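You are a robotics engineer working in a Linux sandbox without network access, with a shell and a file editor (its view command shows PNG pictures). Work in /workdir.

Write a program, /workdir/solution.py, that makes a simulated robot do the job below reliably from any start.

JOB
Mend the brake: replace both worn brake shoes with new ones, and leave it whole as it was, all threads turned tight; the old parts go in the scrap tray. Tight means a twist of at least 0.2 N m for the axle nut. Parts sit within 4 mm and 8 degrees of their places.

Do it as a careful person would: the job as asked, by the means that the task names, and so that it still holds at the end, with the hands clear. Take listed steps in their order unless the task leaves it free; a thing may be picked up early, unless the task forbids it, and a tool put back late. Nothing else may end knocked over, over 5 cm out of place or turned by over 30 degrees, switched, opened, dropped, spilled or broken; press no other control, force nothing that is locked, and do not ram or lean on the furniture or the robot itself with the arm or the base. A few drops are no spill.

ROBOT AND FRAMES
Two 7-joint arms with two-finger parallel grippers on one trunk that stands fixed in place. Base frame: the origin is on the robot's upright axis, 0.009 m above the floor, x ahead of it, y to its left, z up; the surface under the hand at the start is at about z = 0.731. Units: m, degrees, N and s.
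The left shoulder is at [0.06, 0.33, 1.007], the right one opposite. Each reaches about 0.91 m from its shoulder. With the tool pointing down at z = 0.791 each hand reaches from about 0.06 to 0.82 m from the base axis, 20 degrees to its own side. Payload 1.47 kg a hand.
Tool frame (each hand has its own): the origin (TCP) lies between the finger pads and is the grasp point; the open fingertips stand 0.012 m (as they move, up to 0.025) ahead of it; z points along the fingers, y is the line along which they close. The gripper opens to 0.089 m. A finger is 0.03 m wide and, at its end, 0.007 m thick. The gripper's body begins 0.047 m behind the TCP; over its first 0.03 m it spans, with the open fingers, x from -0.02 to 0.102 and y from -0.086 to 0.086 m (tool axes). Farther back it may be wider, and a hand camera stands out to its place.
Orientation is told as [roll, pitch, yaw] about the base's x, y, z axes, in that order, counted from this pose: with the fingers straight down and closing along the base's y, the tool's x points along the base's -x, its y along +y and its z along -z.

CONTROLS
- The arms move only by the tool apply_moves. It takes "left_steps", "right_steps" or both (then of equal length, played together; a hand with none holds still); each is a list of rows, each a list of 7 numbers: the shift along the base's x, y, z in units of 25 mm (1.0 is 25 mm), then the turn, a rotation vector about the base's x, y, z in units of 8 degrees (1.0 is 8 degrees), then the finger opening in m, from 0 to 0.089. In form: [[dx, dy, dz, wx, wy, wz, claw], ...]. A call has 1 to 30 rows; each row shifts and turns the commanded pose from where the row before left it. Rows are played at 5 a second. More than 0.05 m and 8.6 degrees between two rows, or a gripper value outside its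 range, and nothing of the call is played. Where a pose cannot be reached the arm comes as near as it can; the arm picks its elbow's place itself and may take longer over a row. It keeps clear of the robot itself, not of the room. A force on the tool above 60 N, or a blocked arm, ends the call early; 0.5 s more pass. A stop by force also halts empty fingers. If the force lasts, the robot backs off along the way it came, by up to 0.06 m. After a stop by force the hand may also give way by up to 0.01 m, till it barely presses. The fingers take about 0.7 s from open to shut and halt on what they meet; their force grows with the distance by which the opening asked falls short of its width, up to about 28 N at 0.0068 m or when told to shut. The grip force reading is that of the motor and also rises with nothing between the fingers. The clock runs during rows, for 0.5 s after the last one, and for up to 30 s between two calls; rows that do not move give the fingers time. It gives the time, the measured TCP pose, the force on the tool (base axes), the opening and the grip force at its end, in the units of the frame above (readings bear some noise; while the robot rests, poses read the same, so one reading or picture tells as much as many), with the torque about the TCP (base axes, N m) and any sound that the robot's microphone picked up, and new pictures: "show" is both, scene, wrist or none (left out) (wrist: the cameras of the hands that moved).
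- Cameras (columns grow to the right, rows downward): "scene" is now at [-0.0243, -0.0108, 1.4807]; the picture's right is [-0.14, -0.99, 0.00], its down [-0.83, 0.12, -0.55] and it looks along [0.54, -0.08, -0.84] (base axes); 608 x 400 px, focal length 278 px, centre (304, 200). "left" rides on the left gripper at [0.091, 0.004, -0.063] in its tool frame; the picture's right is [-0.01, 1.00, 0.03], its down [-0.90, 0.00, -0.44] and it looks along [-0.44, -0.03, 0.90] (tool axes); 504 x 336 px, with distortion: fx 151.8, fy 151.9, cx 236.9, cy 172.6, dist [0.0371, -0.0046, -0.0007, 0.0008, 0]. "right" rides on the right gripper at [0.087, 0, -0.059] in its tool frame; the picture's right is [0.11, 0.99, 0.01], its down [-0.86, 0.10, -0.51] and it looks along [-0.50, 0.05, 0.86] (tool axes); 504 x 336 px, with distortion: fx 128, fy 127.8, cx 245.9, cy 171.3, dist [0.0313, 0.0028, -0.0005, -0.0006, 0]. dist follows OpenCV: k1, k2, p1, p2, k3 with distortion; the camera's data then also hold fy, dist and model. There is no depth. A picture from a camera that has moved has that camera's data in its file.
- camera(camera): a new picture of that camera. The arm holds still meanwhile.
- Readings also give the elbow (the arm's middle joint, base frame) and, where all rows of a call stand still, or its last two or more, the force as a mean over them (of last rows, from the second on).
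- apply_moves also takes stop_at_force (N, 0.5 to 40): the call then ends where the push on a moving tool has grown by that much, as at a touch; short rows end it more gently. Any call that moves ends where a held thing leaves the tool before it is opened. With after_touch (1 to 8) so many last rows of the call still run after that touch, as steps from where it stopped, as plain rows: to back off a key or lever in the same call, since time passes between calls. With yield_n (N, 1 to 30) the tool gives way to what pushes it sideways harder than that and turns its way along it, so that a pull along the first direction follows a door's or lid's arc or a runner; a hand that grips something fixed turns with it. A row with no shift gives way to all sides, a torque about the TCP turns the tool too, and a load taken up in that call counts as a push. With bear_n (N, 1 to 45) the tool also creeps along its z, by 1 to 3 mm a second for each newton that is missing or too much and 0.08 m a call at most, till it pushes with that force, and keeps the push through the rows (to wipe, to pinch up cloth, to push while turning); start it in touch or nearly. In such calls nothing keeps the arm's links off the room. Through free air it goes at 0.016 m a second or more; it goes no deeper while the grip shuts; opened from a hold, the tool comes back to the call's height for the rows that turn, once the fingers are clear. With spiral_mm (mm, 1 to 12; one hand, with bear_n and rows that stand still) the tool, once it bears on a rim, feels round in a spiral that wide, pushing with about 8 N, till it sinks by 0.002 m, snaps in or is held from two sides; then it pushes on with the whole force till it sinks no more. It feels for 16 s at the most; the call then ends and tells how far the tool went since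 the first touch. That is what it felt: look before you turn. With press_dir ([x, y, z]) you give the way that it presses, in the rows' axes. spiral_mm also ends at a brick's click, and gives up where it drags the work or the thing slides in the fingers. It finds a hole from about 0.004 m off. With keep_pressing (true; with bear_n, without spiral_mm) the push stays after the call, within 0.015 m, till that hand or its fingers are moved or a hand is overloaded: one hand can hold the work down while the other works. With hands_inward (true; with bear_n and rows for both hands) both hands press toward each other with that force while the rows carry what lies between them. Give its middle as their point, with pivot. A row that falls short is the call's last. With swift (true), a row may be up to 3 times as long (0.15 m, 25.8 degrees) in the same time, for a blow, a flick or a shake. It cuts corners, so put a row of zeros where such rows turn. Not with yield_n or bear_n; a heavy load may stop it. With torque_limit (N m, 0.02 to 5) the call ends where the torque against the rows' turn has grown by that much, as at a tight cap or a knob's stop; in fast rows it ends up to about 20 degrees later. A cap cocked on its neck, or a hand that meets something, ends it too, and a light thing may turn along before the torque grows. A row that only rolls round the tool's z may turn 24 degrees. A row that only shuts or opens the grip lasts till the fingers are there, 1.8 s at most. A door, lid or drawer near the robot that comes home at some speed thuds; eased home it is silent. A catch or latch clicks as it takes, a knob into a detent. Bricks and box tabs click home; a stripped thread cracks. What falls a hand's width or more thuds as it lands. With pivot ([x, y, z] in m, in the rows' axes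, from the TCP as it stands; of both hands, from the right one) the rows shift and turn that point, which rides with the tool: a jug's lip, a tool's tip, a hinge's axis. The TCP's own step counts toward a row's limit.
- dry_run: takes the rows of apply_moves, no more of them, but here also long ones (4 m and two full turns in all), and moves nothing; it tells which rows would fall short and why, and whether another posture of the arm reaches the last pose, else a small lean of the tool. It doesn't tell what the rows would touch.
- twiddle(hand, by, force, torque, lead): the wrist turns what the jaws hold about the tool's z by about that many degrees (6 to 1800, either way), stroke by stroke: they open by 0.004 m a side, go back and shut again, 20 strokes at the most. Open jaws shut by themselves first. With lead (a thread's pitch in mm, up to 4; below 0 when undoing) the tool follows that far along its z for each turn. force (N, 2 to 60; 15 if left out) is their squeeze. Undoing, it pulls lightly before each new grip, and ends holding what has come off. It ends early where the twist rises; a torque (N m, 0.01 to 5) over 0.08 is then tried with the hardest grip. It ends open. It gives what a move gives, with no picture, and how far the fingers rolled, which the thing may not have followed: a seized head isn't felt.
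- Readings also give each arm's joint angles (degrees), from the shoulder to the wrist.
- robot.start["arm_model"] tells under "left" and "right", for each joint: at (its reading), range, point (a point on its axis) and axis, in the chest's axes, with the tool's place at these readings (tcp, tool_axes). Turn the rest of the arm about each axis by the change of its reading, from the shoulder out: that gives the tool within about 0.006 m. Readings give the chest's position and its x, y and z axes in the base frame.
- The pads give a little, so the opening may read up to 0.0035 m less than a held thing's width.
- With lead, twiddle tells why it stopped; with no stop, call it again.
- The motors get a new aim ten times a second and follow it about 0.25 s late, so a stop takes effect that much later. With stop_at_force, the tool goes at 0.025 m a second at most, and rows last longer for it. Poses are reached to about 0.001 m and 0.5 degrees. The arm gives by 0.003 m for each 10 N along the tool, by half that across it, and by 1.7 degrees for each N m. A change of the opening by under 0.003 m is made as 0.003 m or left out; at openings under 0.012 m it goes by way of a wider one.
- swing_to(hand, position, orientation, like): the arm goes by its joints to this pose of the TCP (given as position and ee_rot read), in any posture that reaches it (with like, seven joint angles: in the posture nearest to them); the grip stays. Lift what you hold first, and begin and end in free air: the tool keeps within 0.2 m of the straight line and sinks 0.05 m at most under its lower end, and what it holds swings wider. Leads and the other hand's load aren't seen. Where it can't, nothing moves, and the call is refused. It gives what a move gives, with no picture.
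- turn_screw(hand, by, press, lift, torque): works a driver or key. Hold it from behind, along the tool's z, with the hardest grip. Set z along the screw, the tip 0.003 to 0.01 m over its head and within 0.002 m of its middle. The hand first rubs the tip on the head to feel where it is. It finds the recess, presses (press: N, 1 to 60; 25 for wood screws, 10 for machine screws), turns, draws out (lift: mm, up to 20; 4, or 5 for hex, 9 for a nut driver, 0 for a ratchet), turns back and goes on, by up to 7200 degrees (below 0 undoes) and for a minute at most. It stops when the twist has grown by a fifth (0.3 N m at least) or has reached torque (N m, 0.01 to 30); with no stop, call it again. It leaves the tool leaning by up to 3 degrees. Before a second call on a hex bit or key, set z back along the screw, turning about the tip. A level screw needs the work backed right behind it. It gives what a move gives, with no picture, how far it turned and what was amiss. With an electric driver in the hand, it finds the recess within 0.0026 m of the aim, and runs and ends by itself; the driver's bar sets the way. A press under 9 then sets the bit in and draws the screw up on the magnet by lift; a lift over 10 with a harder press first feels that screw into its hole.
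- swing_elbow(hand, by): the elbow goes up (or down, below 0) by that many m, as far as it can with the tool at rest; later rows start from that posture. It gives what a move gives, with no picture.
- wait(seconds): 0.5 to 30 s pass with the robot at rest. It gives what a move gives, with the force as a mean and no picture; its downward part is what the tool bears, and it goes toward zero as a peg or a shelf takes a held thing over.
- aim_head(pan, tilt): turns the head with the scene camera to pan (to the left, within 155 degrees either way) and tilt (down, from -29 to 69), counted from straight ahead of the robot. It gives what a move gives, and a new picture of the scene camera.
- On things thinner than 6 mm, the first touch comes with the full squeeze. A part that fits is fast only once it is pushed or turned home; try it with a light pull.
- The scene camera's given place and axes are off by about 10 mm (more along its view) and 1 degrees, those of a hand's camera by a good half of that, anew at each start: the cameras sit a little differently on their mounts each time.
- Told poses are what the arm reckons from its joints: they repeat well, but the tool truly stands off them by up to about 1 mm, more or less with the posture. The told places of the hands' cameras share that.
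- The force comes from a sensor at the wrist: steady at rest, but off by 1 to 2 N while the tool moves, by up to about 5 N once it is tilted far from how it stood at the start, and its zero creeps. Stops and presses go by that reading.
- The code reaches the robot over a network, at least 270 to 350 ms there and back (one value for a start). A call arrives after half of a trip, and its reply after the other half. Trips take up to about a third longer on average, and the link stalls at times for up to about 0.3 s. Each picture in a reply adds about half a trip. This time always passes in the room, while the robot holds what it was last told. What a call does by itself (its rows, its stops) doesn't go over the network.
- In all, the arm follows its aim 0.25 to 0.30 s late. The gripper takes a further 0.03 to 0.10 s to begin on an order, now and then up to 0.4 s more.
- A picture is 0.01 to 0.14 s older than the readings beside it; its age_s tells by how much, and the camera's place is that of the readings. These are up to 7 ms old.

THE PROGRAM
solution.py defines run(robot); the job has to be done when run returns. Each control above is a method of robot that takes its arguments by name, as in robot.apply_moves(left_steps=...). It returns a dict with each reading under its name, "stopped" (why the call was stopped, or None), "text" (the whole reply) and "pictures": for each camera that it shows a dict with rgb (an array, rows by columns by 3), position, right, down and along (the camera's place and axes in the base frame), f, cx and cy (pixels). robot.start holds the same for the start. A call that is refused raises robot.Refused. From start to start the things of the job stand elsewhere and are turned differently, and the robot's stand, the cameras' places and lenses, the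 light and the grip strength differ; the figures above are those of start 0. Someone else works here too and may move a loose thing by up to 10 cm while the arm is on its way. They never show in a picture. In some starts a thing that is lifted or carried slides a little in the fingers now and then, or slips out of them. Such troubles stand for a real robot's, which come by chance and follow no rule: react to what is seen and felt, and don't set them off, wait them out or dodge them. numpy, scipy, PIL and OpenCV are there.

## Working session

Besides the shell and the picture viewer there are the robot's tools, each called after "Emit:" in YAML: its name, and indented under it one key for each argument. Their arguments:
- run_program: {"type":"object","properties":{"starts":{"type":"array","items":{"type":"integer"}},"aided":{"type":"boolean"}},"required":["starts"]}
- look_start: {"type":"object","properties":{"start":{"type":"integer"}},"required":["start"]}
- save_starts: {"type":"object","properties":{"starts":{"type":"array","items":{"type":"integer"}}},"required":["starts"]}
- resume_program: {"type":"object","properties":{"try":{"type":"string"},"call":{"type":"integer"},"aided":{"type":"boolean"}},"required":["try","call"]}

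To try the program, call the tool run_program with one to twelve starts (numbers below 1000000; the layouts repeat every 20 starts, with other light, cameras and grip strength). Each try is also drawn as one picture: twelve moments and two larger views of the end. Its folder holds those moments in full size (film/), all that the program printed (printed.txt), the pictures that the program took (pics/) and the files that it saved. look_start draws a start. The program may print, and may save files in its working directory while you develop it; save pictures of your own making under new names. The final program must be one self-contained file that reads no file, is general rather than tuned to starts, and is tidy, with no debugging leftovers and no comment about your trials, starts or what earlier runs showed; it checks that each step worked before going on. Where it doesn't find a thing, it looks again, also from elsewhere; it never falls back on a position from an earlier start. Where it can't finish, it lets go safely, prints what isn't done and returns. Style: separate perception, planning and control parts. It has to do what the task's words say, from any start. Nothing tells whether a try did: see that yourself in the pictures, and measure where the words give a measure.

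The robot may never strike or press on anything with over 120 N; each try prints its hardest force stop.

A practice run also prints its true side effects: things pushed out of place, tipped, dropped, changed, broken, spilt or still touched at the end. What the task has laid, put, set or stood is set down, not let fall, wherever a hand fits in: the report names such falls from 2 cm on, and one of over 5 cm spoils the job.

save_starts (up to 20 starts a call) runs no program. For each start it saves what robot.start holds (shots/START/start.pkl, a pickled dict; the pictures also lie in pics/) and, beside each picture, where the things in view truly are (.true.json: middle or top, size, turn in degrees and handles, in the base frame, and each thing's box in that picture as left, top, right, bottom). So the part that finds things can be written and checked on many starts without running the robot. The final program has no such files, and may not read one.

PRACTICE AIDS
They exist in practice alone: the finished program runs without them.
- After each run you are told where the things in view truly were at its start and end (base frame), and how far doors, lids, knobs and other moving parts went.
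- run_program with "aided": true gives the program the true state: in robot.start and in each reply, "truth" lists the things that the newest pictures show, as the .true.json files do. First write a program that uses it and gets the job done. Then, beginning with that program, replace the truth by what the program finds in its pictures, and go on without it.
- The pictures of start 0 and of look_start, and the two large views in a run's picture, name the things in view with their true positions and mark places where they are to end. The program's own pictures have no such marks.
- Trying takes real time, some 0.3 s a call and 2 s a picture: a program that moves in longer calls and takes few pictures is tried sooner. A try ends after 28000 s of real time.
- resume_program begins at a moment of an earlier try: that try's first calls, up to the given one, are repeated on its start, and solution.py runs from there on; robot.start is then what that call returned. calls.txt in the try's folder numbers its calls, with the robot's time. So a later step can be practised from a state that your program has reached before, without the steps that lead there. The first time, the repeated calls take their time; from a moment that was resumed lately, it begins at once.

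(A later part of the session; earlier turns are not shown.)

```bash
cd /workdir; wc -l dev/src/*.py dev/dbg.py; cat dev/src/00_head.py dev/src/60_job.py
```

```text
    85 dev/src/00_head.py
   229 dev/src/10_shapes.py
   427 dev/src/20_vision.py
   424 dev/src/30_scene.py
   383 dev/src/40_planning.py
   149 dev/src/50_control.py
   368 dev/src/60_job.py
    79 dev/dbg.py
  2144 total
"""Replace both shoes of a drum brake.

The brake is opened (nut, washer, drum, spring), the worn shoes are laid in the scrap tray, the new
ones are fitted, and the brake is closed again in the reverse order and its nut is turned tight.

Parts of this file: frames, shapes, perception, planning, control, and the job itself.
Lengths are in metres and angles in degrees; only the drawings of the shapes are in millimetres.
"""
import itertools
from contextlib import suppress
from dataclasses import dataclass, field, replace
from functools import cached_property

import cv2
import numpy as np
from numpy.linalg import inv, norm
from scipy.ndimage import maximum_filter
from scipy.spatial import cKDTree
from scipy.spatial.transform import Rotation

MM = 0.001
UP = np.array([0.0, 0.0, 1.0])


class Trouble(Exception):
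    """A step of the job cannot be done."""


class Setback(Exception):
    """A part has slipped, was missed or is not where it was; the step can be tried again."""


# ======================================================================================
# Frames (4 x 4 matrices)
# ======================================================================================

def shift(x=0.0, y=0.0, z=0.0):
    frame = np.eye(4)
    frame[:3, 3] = x, y, z
    return frame


def turn(x=0.0, y=0.0, z=0.0):
    frame = np.eye(4)
    frame[:3, :3] = cv2.Rodrigues(np.radians(np.array([x, y, z], float)))[0]
    return frame


def nudge(step):
    """A small motion: three shifts in millimetres and a rotation vector in degrees."""
    return shift(*np.asarray(step[:3]) * MM) @ turn(*step[3:6])


def transform(frame, points):
    if frame.ndim > 2:
        return points @ np.swapaxes(frame[:, :3, :3], 1, 2) + frame[:, None, :3, 3]
    return np.asarray(points) @ frame[:3, :3].T + frame[:3, 3]


def bearing(vector):
    return np.degrees(np.arctan2(vector[..., 1], vector[..., 0]))


def about(point, motion):
    return shift(*point) @ motion @ shift(*-np.asarray(point))


def at_height(pose, z):
    pose = pose.copy()
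    pose[..., 2, 3] = z
    return pose


def rotation_between(start, end):
    """The rotation vector, in base axes, that takes one frame's axes to the other's."""
    return Rotation.from_matrix(end[:3, :3] @ start[:3, :3].T).as_rotvec(degrees=True)


def distance(one, other):
    return float(norm(one[:3, 3] - other[:3, 3]))


DOWN = turn(x=180)  # the tool pointing down, its camera on the +x side


# ======================================================================================
# The job
# ======================================================================================

PITCH = 1.75             # of the axle's thread (mm)
TIGHT, FIRM = 0.23, 0.3  # the least twist that will do for the nut, and the twist aimed at (N m)
HOVER = shift(z=-0.028)  # from a grip back to where the hand takes its last look

# Places in the brake's frame over which the hands look down on the bench.
VIEWPOINTS = {"left": ((-0.22, -0.08), (-0.03, -0.16)), "right": ((0.3, -0.02), (0.13, -0.13))}
FURTHER_VIEWPOINTS = (((-0.2, 0.02), (0.2, -0.05)), ((-0.3, -0.04), (0.1, 0.02)), ((-0.12, -0.12), (0.28, -0.14)))


class Job:
    ATTEMPTS = 10

    def __init__(self, robot):
        self.robot = robot
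        self.arms = [Arm(robot, side) for side in ("left", "right")]
        self.scene = self.planner = None
        self.cruise = BENCH_HEIGHT + CRUISE + 0.01

    def steps(self):
        return [
            ("find the brake, the new shoes and the scrap tray", self.survey),
            ("take off the nut", lambda: self.park(self.scene.nut)),
            ("take off the washer", lambda: self.park(self.scene.washer)),
            ("take off the drum", lambda: self.park(self.scene.drum)),
            ("take off the spring", lambda: self.park(self.scene.spring)),
            ("scrap the left shoe", lambda: self.scrap(self.scene.worn_shoes[1])),
            ("scrap the right shoe", lambda: self.scrap(self.scene.worn_shoes[0])),
            ("fit the right shoe", lambda: self.fit_shoe(self.scene.new_shoes[0])),
            ("fit the left shoe", lambda: self.fit_shoe(self.scene.new_shoes[1])),
            ("fit the spring", lambda: self.fit(self.scene.spring)),
            ("fit the drum", lambda: self.fit(self.scene.drum)),
            ("fit the washer", lambda: self.fit(self.scene.washer)),
            ("fit and tighten the nut", lambda: self.fit(self.scene.nut)),
            ("see that both worn shoes lie in the tray", self.check_tray)]

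    # ---- Looking

    def send(self, arm, target):
        """Bring an arm to a pose, or over it, with the other arm out of the way."""
        for other in self.arms:
            if other is not arm:
                other.retire(self.cruise)
        arm.travel(target, self.cruise)

    def look_from(self, arm, pose, opening):
        self.send(arm, pose)
        if abs(arm.claw - opening) > MM / 10:
            arm.grip(opening)
        return arm.look()

    def look_down(self, arm, place):
        return self.look_from(arm, looking_down(arm, place), WIDE)

    def look_round(self, arm, centre, openings):
        """Views from a hand that turns over a point, one for each opening of its fingers."""
        over = shift(*centre[:2], self.cruise)
        headings = arm.kinematics.outward(over) + np.linspace(-140, 140, len(openings))
        return [self.look_from(arm, arm.kinematics.within_reach(over @ turn(z=heading) @ DOWN), opening)
                for heading, opening in zip(headings, openings)]

    def measure_brake(self, pan):
        """Find the brake and correct the hands' cameras by it. Returns it with the far and the near views."""
        for arm in self.arms:
            arm.retire(self.cruise)
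        brake = spot_brake(View(self.robot.aim_head(pan=pan, tilt=54)["pictures"]["scene"], Camera("scene")))
        overviews, close_views = [], []
        for arm in sorted(self.arms, key=lambda arm: arm.kinematics.radius(brake.pose)):
            far = [self.look_down(arm, brake.pose @ shift(*place)) for place in VIEWPOINTS[arm.side]]
            near = self.look_round(arm, brake.pose[:3, 3], (0.07, 0.05, 0.035, 0.018))
            calibrate(arm.camera, far + near, brake, first=not overviews)
            overviews, close_views = overviews + far, close_views + near
        self.scene = Scene(brake)
        self.scene.find_nut(close_views)
        return brake, overviews, close_views

    def survey(self):
        brake, overviews, close_views = first_success(self.measure_brake, (0, 25, -25))
        scene = self.scene
        self.planner, self.cruise = Planner(scene, self.arms), scene.cruise

        def find_things(viewpoints):
            for place in (scene.frame @ shift(*viewpoint) for viewpoint in viewpoints):
                overviews.append(self.look_down(self.planner.nearest_arm(place), place))
            scene.find_tray(overviews)
            scene.find_new_shoes(overviews)
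            scene.bench.survey(overviews + close_views, [brake], scene.bodies)

        first_success(find_things, ((), *FURTHER_VIEWPOINTS))
        for arm in sorted(self.arms, key=lambda arm: arm.resting):
            self.touch_bench(arm)

    def touch_bench(self, arm):
        pose, opening = self.planner.sounding(arm)
        self.send(arm, pose)
        arm.grip(opening)
        arm.feel(shift(z=0.007) @ pose, 6)
        arm.feel(shift(z=-0.007) @ pose, 3.5, 0.0015)
        if distance(arm.pose, pose) < 0.005:
            arm.trim = shift(z=arm.pose[2, 3] - pose[2, 3])

    def find(self, part):
        """Look for a part that has fallen or has been moved."""
        def seen_near(centre):
            views = self.look_round(self.planner.nearest_arm(shift(*centre)), centre, [WIDE] * 5)
            return self.scene.locate(part, views, centre)

        for centre in self.planner.lookouts(part):
            if seen_near(centre) and (norm((part.middle - centre)[:2]) < 0.05 or seen_near(self.planner.lookouts(part)[0])):
                return
        raise Trouble(f"the {part.name} is nowhere to be seen")

    def find_tray(self):
        def look(offset):
            place = shift(*self.scene.tray.pose[:3, 3]) @ shift(*offset)
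            self.scene.find_tray([self.look_down(self.planner.nearest_arm(place), place)])

        first_success(look, [(0, 0), (-0.08, 0), (0, 0.08), (0, -0.08)])

    def look_after(self, bodies):
        for body in bodies:
            if body is self.scene.tray:
                self.find_tray()
            else:
                self.find(body)

    # ---- Taking a part

    def approach(self, part, plan):
        """Plan a move and bring its hand over the part. Whatever is no longer in its place is looked for first."""
        sought = []
        while True:
            move = plan(part)
            view = self.look_from(move.arm, part.pose @ move.grip.tool @ HOVER, move.grip.opening)
            gone = self.scene.missing(view, part) + ([] if self.scene.confirm(part, view) else [part])
            gone = [body for body in gone if body not in sought]
            if not gone:
                return move
            self.look_after(gone)
            sought += gone

    def pick_up(self, part, move):
        arm, grip, scene = move.arm, move.grip, self.scene
        arm.hold = grip
        arm.feel(part.pose @ grip.tool @ HOVER, 8)
        if not scene.confirm(part, arm.look()):
            raise Setback(f"the {part.name} is not where it was")
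        target = arm.trim @ part.pose @ grip.tool
        arm.move(target @ HOVER)
        if arm.feel(target, 4, 0.003) > 0.003:
            raise Setback(f"the fingers met something beside the {part.name}")
        if abs(arm.pose[2, 3] - target[2, 3]) > 0.0004 and not arm.stop:
            arm.move(shift(z=target[2, 3] - arm.pose[2, 3]) @ arm.aim)
        if part is scene.nut and scene.on_axle(part):
            self.unscrew(arm)
        arm.take(part, grip)

    def centre_on_axle(self, arm):
        upright = turn(z=bearing(arm.pose[:3, 0])) @ DOWN
        arm.move(shift(*self.scene.stand.pose[:2, 3], arm.pose[2, 3]) @ upright)

    def unscrew(self, arm):
        for _ in range(6):
            if "come off" in arm.twiddle(by=-720, force=30, lead=-PITCH * self.scene.scale):
                return
            self.centre_on_axle(arm)
        raise Setback("the axle nut does not come off")

    # ---- Putting a part down

    def bring(self, arm, goal):
        """Lift the load clear and carry it to over a pose."""
        way = self.planner.way(arm, goal @ arm.hold.tool)
        if way[0, 2, 3] > arm.aim[2, 3] and arm.feel(way[0], 25) > 0.005:
            name, arm.load = arm.load.name, None
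            raise Setback(f"the {name} does not come free")
        arm.move(*way[1:], touch=15)
        if not arm.arrived:
            arm.travel(way[-1], self.cruise + 0.03)

    def follow(self, arm, view):
        self.scene.follow(arm.load, view)
        arm.hold = replace(arm.hold, tool=inv(arm.load.pose) @ arm.pose)

    def let_go(self, arm, part, pose):
        """Leave a part in a pose. Tells whether it is seen to lie there."""
        arm.release()
        part.pose = pose
        for lean in (15, -15, 22, -22):
            view = arm.look()
            finger = self.scene.clinging(part, view, arm.hold)
            if not finger:
                return part.flat and self.scene.confirm(part, view)
            arm.tip_off(finger * lean)
        return False

    def set_down(self, part, move):
        arm = move.arm
        self.bring(arm, move.goal)
        self.follow(arm, arm.look())
        target = arm.trim @ move.goal @ arm.hold.tool
        arm.move(at_height(target, arm.aim[2, 3]))
        arm.feel(shift(z=0.008) @ target, 8)
        if arm.feel(shift(z=-0.006) @ target, 4, 0.0015) > 0.02:
            self.scene.blocked.append(replace(part, pose=move.goal))
            raise Setback(f"something is in the way of the {part.name}")
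        if not self.let_go(arm, part, move.goal):
            self.find(part)

    def swing_out(self, shoe, move):
        move.arm.feel(move.goal @ inv(self.scene.seat(shoe)) @ move.arm.aim, 15, 0.003)
        self.let_go(move.arm, shoe, move.goal)

    def aim_at_seat(self, arm, on_stand):
        """Where the load has to go, by a look at both it and the brake."""
        view = arm.look()
        self.follow(arm, view)
        self.scene.sight_stand(view)
        return self.scene.stand.pose @ on_stand

    def insert(self, part, move):
        arm, scene = move.arm, self.scene
        over = shift(z=(part.entry - part.level) * MM * scene.scale + 0.006) @ arm.trim
        on_stand = inv(scene.stand.pose) @ move.goal
        self.bring(arm, move.goal)
        arm.feel(shift(z=0.003) @ over @ move.goal @ arm.hold.tool, 8)
        for count, offset in enumerate([(0, 0), (0, 0), *arc(0.0012)[::15], *arc(0.0022, 30, 390)[::10]]):
            if count < 2:
                goal = self.aim_at_seat(arm, on_stand)
            target = shift(*offset) @ goal @ arm.hold.tool
            arm.move(over @ target)
            short = arm.feel(shift(z=-0.004) @ arm.trim @ target, 10 if part is scene.drum else 4, 0.0015) - 0.004
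            if part is scene.nut or short < 0.003:
                break
            arm.move(over @ target, step=0.005)
        else:
            raise Setback(f"the {part.name} does not go into its place")
        if part is scene.nut:
            arm.load = None
            self.screw_on(arm)
            goal = goal @ turn(z=bearing((inv(goal) @ arm.pose @ inv(arm.hold.tool))[:3, 0]))
        if not self.let_go(arm, part, goal):
            raise Setback(f"the {part.name} does not sit in its place")

    def screw_on(self, arm):
        start = arm.pose
        for _ in range(8):
            if "twist" in arm.twiddle(by=540, force=30, lead=PITCH * self.scene.scale, torque=TIGHT):
                break
            self.centre_on_axle(arm)
        if start[2, 3] - arm.pose[2, 3] < 0.005 or arm.tighten(FIRM) < TIGHT:
            raise Setback("the axle nut does not run down its thread till it is tight")

    def shut(self, shoe):
        """Push a shoe on its pin against the cam. Tells whether it lies there."""
        arm, start, end = self.planner.shutting(shoe)
        self.send(arm, start)
        arm.grip(0)
        arm.feel(arm.trim @ start, 8)
        arm.feel(arm.trim @ end, 6, 0.0015)
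        back = shift(*0.3 * (start - end)[:3, 3]) @ arm.aim
        arm.move(back, shift(z=0.04) @ back, step=0.01)
        shoe.pose = self.scene.seat(shoe)
        return self.scene.confirm(shoe, arm.look()) and distance(shoe.pose, self.scene.seat(shoe)) < 0.003

    # ---- Whole steps

    def carry(self, part, plan):
        """Move a part as planned, and deal with whatever goes wrong on the way."""
        for _ in range(self.ATTEMPTS):
            move = None
            try:
                if any(arm.load for arm in self.arms):
                    self.put_aside(part)
                move = self.approach(part, plan)
                self.pick_up(part, move)
                if self.scene.on_brake(move.goal):
                    (self.swing_out if move.stopover else self.insert)(part, move)
                else:
                    self.set_down(part, move)
                if not move.stopover:
                    return
            except Setback as setback:
                print(f"Trying again: {setback}.")
                if move:
                    move.grip.cost += 0.3
                if not any(arm.load for arm in self.arms):
                    self.open_hands()
                    self.find(part)
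        raise Trouble(f"the {part.name} could not be moved")

    def open_hands(self):
        for arm in self.arms:
            if arm.hold and not arm.resting:
                arm.release()

    def put_aside(self, part):
        self.set_down(part, self.planner.parking(part))
        if part is self.scene.spring:
            for shoe in self.scene.new_shoes:
                if self.scene.on_brake(shoe.pose):
                    self.shut(shoe)

    def park(self, part):
        self.carry(part, self.planner.parking)

    def scrap(self, shoe):
        self.carry(shoe, self.planner.scrapping)

    def fit(self, part):
        self.carry(part, self.planner.fitting)

    def fit_shoe(self, shoe):
        for _ in range(3):
            self.fit(shoe)
            if self.shut(shoe) or self.shut(shoe):
                return
            self.find(shoe)
        raise Trouble(f"the {shoe.name} does not shut")

    def check_tray(self):
        scene = self.scene
        for _ in range(3):
            place = scene.tray.pose
            self.look_after(scene.missing(self.look_down(self.planner.nearest_arm(place), place)))
            strays = [shoe for shoe in scene.worn_shoes if not scene.in_tray(shoe)]
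            if not strays:
                return
            self.scrap(strays[0])
        raise Trouble("a worn shoe does not stay in the tray")

    def withdraw(self):
        """Set down whatever is still held, and take both hands clear."""
        for arm in self.arms:
            with suppress(Trouble, Setback, self.robot.Refused):
                if arm.load:
                    self.set_down(arm.load, self.planner.parking(arm.load))
            with suppress(Setback, self.robot.Refused):
                if arm.load:
                    arm.feel(at_height(arm.aim, self.scene.frame[2, 3]), 4, 0.002)
                    arm.release()
                arm.retire(self.cruise)


def first_success(action, variants):
    """Try an action with one variant after the other, till it has no setback."""
    for variant in variants:
        try:
            return action(variant)
        except Setback as setback:
            reason = str(setback)
    raise Trouble(reason)


def run(robot):
    job = Job(robot)
    steps = job.steps()
    try:
        while steps:
            steps[0][1]()
            steps.pop(0)
        print("The brake has its new shoes and is closed tight; the worn shoes lie in the scrap tray.")
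    except (Trouble, Setback, robot.Refused) as trouble:
        print(f"Stopped: {trouble}. Not done: {'; '.join(name for name, _ in steps)}.")
    job.withdraw()
```

```bash
cd /workdir; cat dev/src/50_control.py dev/dbg.py dev/resume.py
```

```text
# ======================================================================================
# Control: one arm with its gripper and camera
# ======================================================================================

WIDE = 0.089


class Arm:
    ROW_SHIFT, ROW_TURN, ROWS = 0.025, 8.0, 30
    DRAW = 0.03  # how far the fingers are drawn back from what they let go

    def __init__(self, robot, side):
        self.robot, self.side = robot, side
        self.kinematics = Kinematics(robot.start, side)
        self.load, self.hold = None, None  # the part in the fingers, and the grip on it
        self.trim = np.eye(4)              # from heights as its camera sees them to heights as it feels them
        self.resting = False
        self._read(robot.start)
        self.aim, self.claw = self.pose, min(self.opening, WIDE)
        picture = robot.start["pictures"][side]
        self.camera = Camera(side, inv(self.pose) @ told_frame(picture), picture["f"])

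    def _read(self, reply):
        angles = Rotation.from_euler("xyz", reply[f"{self.side}_ee_rot"], degrees=True)
        self.pose = shift(*reply[f"{self.side}_position"]) @ turn(*angles.as_rotvec(degrees=True)) @ turn(y=180)
        self.opening = reply[f"{self.side}_gripper_width"]
        self.joints, self.torque = reply[f"{self.side}_joint angles"], reply[f"{self.side}_torque"]
        self.stop = reply.get("stopped") or ("out of reach" if "out of reach" in reply.get("text", "") else "")
        if self.stop:
            self.aim = self.pose
        if self.load:
            self._check_load(self.load)

    def _check_load(self, part):
        part.pose, narrowing = self.pose @ inv(self.hold.tool), self.hold.width - self.opening
        if "left the tool" in self.stop or narrowing > 0.004:
            self.aim, self.load = self.pose, None
            raise Setback(f"the {part.name} slipped out of the fingers")
        if narrowing > 0.0013:
            self.aim, self.hold = self.pose, replace(self.hold, width=self.opening)
            raise Setback(f"the {part.name} has shifted in the fingers")

    @property
    def arrived(self):
        return not self.stop and distance(self.pose, self.aim) < 0.006 and norm(rotation_between(self.pose, self.aim)) < 3

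    def _play(self, rows, **options):
        self._read(self.robot.apply_moves(**{f"{self.side}_steps": rows}, **options))

    def look(self):
        return View(self.robot.camera(camera=self.side)["pictures"][self.side], self.camera, self.opening)

    def grip(self, opening):
        self.claw = float(min(opening, WIDE))
        self._play([[0.0] * 6 + [self.claw]] * 2)

    def move(self, *targets, step=0.03, touch=None):
        """Go from pose to pose in straight lines, with touch only till that force is felt. Tells if nothing stopped it."""
        rows = []
        for target in targets:
            way, twist = target[:3, 3] - self.aim[:3, 3], rotation_between(self.aim, target)
            count = int(max(norm(way) / step, norm(twist) / self.ROW_TURN)) + 1
            rows += [[*(np.r_[way / self.ROW_SHIFT, twist / self.ROW_TURN] / count).tolist(), self.claw]] * count
            self.aim = target
        for done in range(0, len(rows), self.ROWS):
            self._play(rows[done:done + self.ROWS], **({"stop_at_force": touch} if touch else {}))
            if self.stop:
                return False
        return True

    def feel(self, target, touch, step=0.005):
        """Go toward a pose till something is met twice at the same place. Tells how far the pose still is."""
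        met = None
        for _ in range(12):
            if self.move(target, step=step, touch=touch) or met is not None and distance(met, self.pose) < 0.0015:
                break
            met = self.pose
        return distance(self.aim, target)

    def swing(self, target):
        """Go to a pose by the joints, into the upright posture; in a straight line if the robot finds no such way."""
        angles = Rotation.from_matrix((target @ turn(y=180))[:3, :3]).as_euler("xyz", degrees=True)
        self.resting = False
        try:
            reply = self.robot.swing_to(hand=self.side, position=target[:3, 3].tolist(), orientation=angles.tolist(),
                                        like=self.kinematics.posture(target).tolist())
        except self.robot.Refused:
            self.move(*self.kinematics.route(self.aim, self.joints, target, 8)[1:])
        else:
            self.aim = target
            self._read(reply)
        if not self.arrived:
            raise Setback(f"the {self.side} arm did not get where it was sent")

    def rise(self, z):
        if self.aim[2, 3] < z - MM:
            self.move(at_height(self.aim, z))

    def travel(self, target, clear):
        """Go to a pose, or to the place over it at the clear height, without sinking below that."""
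        steep = max(self.aim[2, 2], target[2, 2]) > -0.8  # a hand that leans far dips as it swings
        clear += 0.06 * steep
        self.rise(clear)
        target = self.kinematics.within_reach(at_height(target, max(clear, target[2, 3])), 0.004)
        stages = int(abs(self.kinematics.radius(target) - self.kinematics.radius(self.aim)) / 0.15) + 2 + steep
        for pose in self.kinematics.route(self.aim, self.joints, target, stages)[1:]:
            self.swing(pose)

    def retire(self, clear):
        if not self.resting:
            self.travel(self.kinematics.rest(), clear)
            self.resting = True

    def take(self, part, grip):
        self.hold = grip
        self.grip(0)
        if abs(self.opening - grip.width) > 0.0035:
            raise Setback(f"the fingers did not close on the {part.name}")
        self.load, self.hold = part, replace(grip, width=self.opening)

    def release(self):
        """Open the fingers a little and draw them back."""
        self.load = None
        self.grip(min(self.hold.opening, self.hold.width + 0.011))
        self.move(self.aim @ shift(z=-self.DRAW), step=0.01)

    def tip_off(self, lean):
        """Set down again what clings to an open finger, and tip the finger off it."""
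        drawn = self.aim
        self.feel(drawn @ shift(z=self.DRAW), 4, 0.003)
        self.move(self.aim @ about((0, 0, finger_reach(self.opening)), turn(x=lean)), touch=6)
        self.move(shift(z=self.DRAW) @ self.aim, drawn, step=0.01)

    def twiddle(self, **options):
        """Turn what is between the fingers stroke by stroke. Tells why that stopped, if it did."""
        self._read(self.robot.twiddle(hand=self.side, **options))
        self.aim, self.claw = self.pose, self.opening
        return self.stop

    def tighten(self, torque):
        """Shut the fingers and turn them clockwise, bit by bit, till they feel this torque. Tells the most they felt."""
        idle, felt = self.torque[2], [0.0]
        self.grip(0)
        while max(felt) < torque and len(felt) < 26:
            self.move(self.aim @ turn(z=2.5))
            felt.append(self.torque[2] - idle)
        return max(felt)




# ---------------- practice logging ----------------
import pickle, traceback, time as _time
np.set_printoptions(precision=1,suppress=True,linewidth=200)
LOG=[]; CALLS=[]; STOP_AT=0; STATE={'n':0,'truth':[], 't':0,'ag':0}; TRACE=[]
TRUE={'axle nut':'axle nut','washer':'axle washer','drum':'ribbed alloy drum','return spring':'horseshoe return spring','worn':'worn brake shoe','new':'new brake shoe'}
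def say(*a):
    TRACE.append(' '.join(map(str,('[%d %.0fs]'%(STATE['n'],STATE['t']),*a))))
    if a[0] in('SETBACK','DROP'): _print(TRACE[-1])
_print=print
def print(*a):
    say('PRINT',*a)
    if not str(a[0]).startswith('Trying'): _print(str(a[0])[-400:] if 'Traceback' in str(a[0]) else str(a[0])[:90 if 'Stopped' in str(a[0]) else 9])
class Spy:
    def __init__(s,r): s.r=r; s.start=r.start; s.Refused=r.Refused
    def __getattr__(s,k):
        def f(**kw):
            try: r=getattr(s.r,k)(**kw)
            except s.Refused as e: say('   REFUSED',k,str(e)[:100],{a:np.round(b,3).tolist() for a,b in kw.items() if a!='hand'}); raise
            STATE['n']+=1
            STATE['t']=r.get('time_s',STATE['t'])
            side=kw.get('hand') or ('left' if 'left_steps' in kw else 'right' if 'right_steps' in kw else None)
            if side:
                arm={a.side:a for a in STATE['job'].arms}[side]
                CALLS.append('%d %s %s %s rows %s aim %s pos %s rot %s J %s F %s w %s | %s'%(STATE['n'],'/'.join([x.name for x in traceback.extract_stack() if x.name not in('f','g','<lambda>','run','<listcomp>')][-3:]),k,side[0],len(kw.get(side+'_steps',[])),np.array(kw.get('position',arm.aim[:3,3]))*1000,np.array(r[side+'_position'])*1000,r[side+'_ee_rot'],np.rint(r[side+'_joint angles']).astype(int),r[side+'_force'],r[side+'_gripper_width'],
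                    ' '.join(l for l in r.get('text','').split('\n') if not l.startswith(('left_','right_','chest','head pan','time_s','truth')))[:260]))
                if STATE['n']==STOP_AT: raise RuntimeError('stop')
            for name,p in (r.get('pictures') or {}).items():
                STATE['truth']=r.get('truth') or []; job=STATE['job']; arm={a.side:a for a in job.arms}.get(name)
                sc=job.scene
                LOG.append(dict(tag='/'.join([x.name for x in traceback.extract_stack() if x.name not in('f','g','<lambda>','run','look','look_from','<listcomp>')][-2:]),n=STATE['n'],cam=name,pic=p,opening=arm and arm.opening,bracket=arm and arm.camera.bracket,truth=r.get('truth'),
                    load=arm and arm.load and arm.load.name,parts=sc and {q.name:q.pose for q in sc.parts},sides=sc and {q.name:q.side for q in sc.parts},tray=sc and sc.tray and (sc.tray.pose,sc.tray.scale)))
            if r.get('stopped') or k=='twiddle':
                side=kw.get('hand') or ('left' if 'left_steps' in kw else 'right')
                say('  ',k,side[0],'STOP',(r.get('stopped') or '').replace('the force on the tool changed by as much as was asked','touch').split('; the commanded')[0].split('hand): ')[-1][:150],np.array(r[side+'_position'])*1000,r[side+'_force'],r[side+'_gripper_width'],(r[side+'_ee_rot'],r[side+'_torque']) if k=='twiddle' else '')
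            for line in r.get('text','').split('\n'):
                if 'heard' in line or 'sound' in line: say('   SOUND',line[:150])
            if r.get('stops so far')!=STATE.get('stops') and r.get('stops so far'): STATE['stops']=r.get('stops so far'); say('   STOPS',STATE['stops'])
            return r
        return f
def off(part):
    ts=[t for t in STATE['truth'] if t['name']==(TRUE.get(part.name) or TRUE[part.name.split()[0]])]
    c=transform(part.placing,{'washer':(0,0,2.5),'axle nut':(0,0,5.5),'drum':(0,0,31.2),'return spring':(0,-4.7,8)}.get(part.name) or (part.side*(32 if 'new' in part.name else 30.7),0,12))
    if not ts: return ''
    t=min(ts,key=lambda t:norm(c-t['centre'])); return 'err %s yaw %.0f/%s tilt %.0f/%s'%((c-t['centre'])*1000,bearing(part.pose[:3,0]),t.get('yaw'),np.degrees(np.arccos(np.clip(part.pose[2,2],-1,1))),t.get('tilt'))
def trace(cls,name,show):
    f=getattr(cls,name)
    def g(*a,**k):
        before=a[1].pose if len(a)>1 and isinstance(a[1],Part) else None
        t=_time.process_time(); r=f(*a,**k); s=show(a,r,before)
        if s: say(name,s,'(%.1fs)'%(_time.process_time()-t))
        return r
    setattr(cls,name,g)
_bf=best_fit
def best_fit(*a,**k):
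    r=_bf(*a,**k); STATE['ag']=r[0]; STATE.setdefault('ags',[]).append((getattr(a[0],'name','tray' if a[0].shape is TRAY else '')[:6],round(float(r[0]),2))); return r
def ags(): return STATE.pop('ags',[])
def moved(a,r,b): return '%s %s ag %s moved %s %s %s'%(a[1].name,r,sorted([x[1] for x in ags()])[-2:],(a[1].middle-replace(a[1],pose=b).middle)*1000,rotation_between(b,a[1].pose),off(a[1]))
for n in ('confirm','follow','locate'): trace(Scene,n,moved)
trace(Scene,'missing',lambda a,r,b:'%s %s'%('GONE %s'%[getattr(x,'name','tray') for x in r] if r else '',ags()))
trace(Scene,'sight_stand',lambda a,r,b:'%s'%((a[0].stand.pose-a[0].frame)[:3,3]*1000))
for n in ('parking','scrapping','fitting'): trace(Planner,n,lambda a,r,b:'== %s %s cost %.1f %s %s'%(a[1].name,r.arm.side,r.cost,'STOPOVER'*r.stopover,(r.goal@r.grip.tool)[:3,3]*1000))
trace(Job,'survey',lambda a,r,b:'%s scale %.3f trims %s %s'%(a[0].scene.frame[:3,3]*1000,a[0].scene.scale,np.array([x.trim[2,3]*1000 for x in a[0].arms]),len(ags())))
trace(Arm,'tighten',lambda a,r,b:'%.2f'%r)
trace(Arm,'feel',lambda a,r,b:len(a)>3 and a[3]==0.0015 and a[0].load and '%s %s short %.1f'%(traceback.extract_stack()[-3].name,a[0].load.name,r*1000-(4 if traceback.extract_stack()[-3].name=='insert' else 6)))
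_init=Job.__init__
def _i(s,r): STATE['job']=s; _init(s,r)
Job.__init__=_i
_si=Setback.__init__
Setback.__init__=lambda s,*a:(say('SETBACK',*a),_si(s,*a))[1]
_run=run
def run(robot):
    try: _run(Spy(robot))
    except Exception: print(traceback.format_exc())
    finally:
        job=STATE['job']; sc=job.scene
        LOG.append(dict(corr={a.side:a.camera.correction for a in job.arms},frame=sc and sc.frame,scale=sc and sc.scale,bench=sc and (sc.bench.top,sc.bench.heights),start={k:v for k,v in robot.start.items() if k!='pictures'}))
        pickle.dump(LOG,open('log.pkl','wb')); open('moves.txt','w').write('\n'.join(CALLS)+'\n'); open('trace.txt','w').write('\n'.join(TRACE)+'\n')
# appended after the build: RESUME=(folder, call); sets a Job up from that try's log
def job_at(robot):
    L=pickle.load(open('/workdir/'+RESUME[0]+'/log.pkl','rb')); last=L[-1]
    robot=Spy(robot); robot.start={**last['start'],**robot.start,'pictures':{s:robot.r.camera(camera=s)['pictures'][s] for s in('left','right')},'stopped':None}
    job=Job(robot); e=[e for e in L[:-1] if e['n']<=RESUME[1]+1][-1]
    for a in job.arms: a.camera.correction=last['corr'][a.side]; a.resting=distance(a.pose,a.kinematics.rest())<0.02
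    S=job.scene=Scene(Body(CLOSED_BRAKE,last['frame'],last['scale'])); S.new_shoes=S.shoes(NEW_SHOES,'new'); S.bench.top,S.bench.heights=last['bench']
    for p in S.parts:
        p.pose=e['parts'][p.name]
        if p.shape in WORN_SHOES: p.shape=WORN_SHOES[e['sides'][p.name]<0]
    S.tray=Body(TRAY,*e['tray']); job.planner,job.cruise=Planner(S,job.arms),S.cruise
    trims=[l for l in open('/workdir/'+RESUME[0]+'/trace.txt') if ' trims ' in l][0].split('trims [')[1].split(']')[0].split()
    for a,t in zip(job.arms,trims): a.trim=shift(z=float(t)*MM)
    return job,e
def run(robot):
    job,e=job_at(robot)
    try: practise(job,e)
    except Exception: _print(traceback.format_exc()[-600:])
    finally:
        sc=job.scene
        LOG.append(dict(corr={a.side:a.camera.correction for a in job.arms},frame=sc.frame,scale=sc.scale,bench=(sc.bench.top,sc.bench.heights),start={k:v for k,v in job.robot.start.items() if k!='pictures'}))
        pickle.dump(LOG,open('log.pkl','wb')); open('moves.txt','w').write('\n'.join(CALLS)+'\n'); open('trace.txt','w').write('\n'.join(TRACE)+'\n')
```

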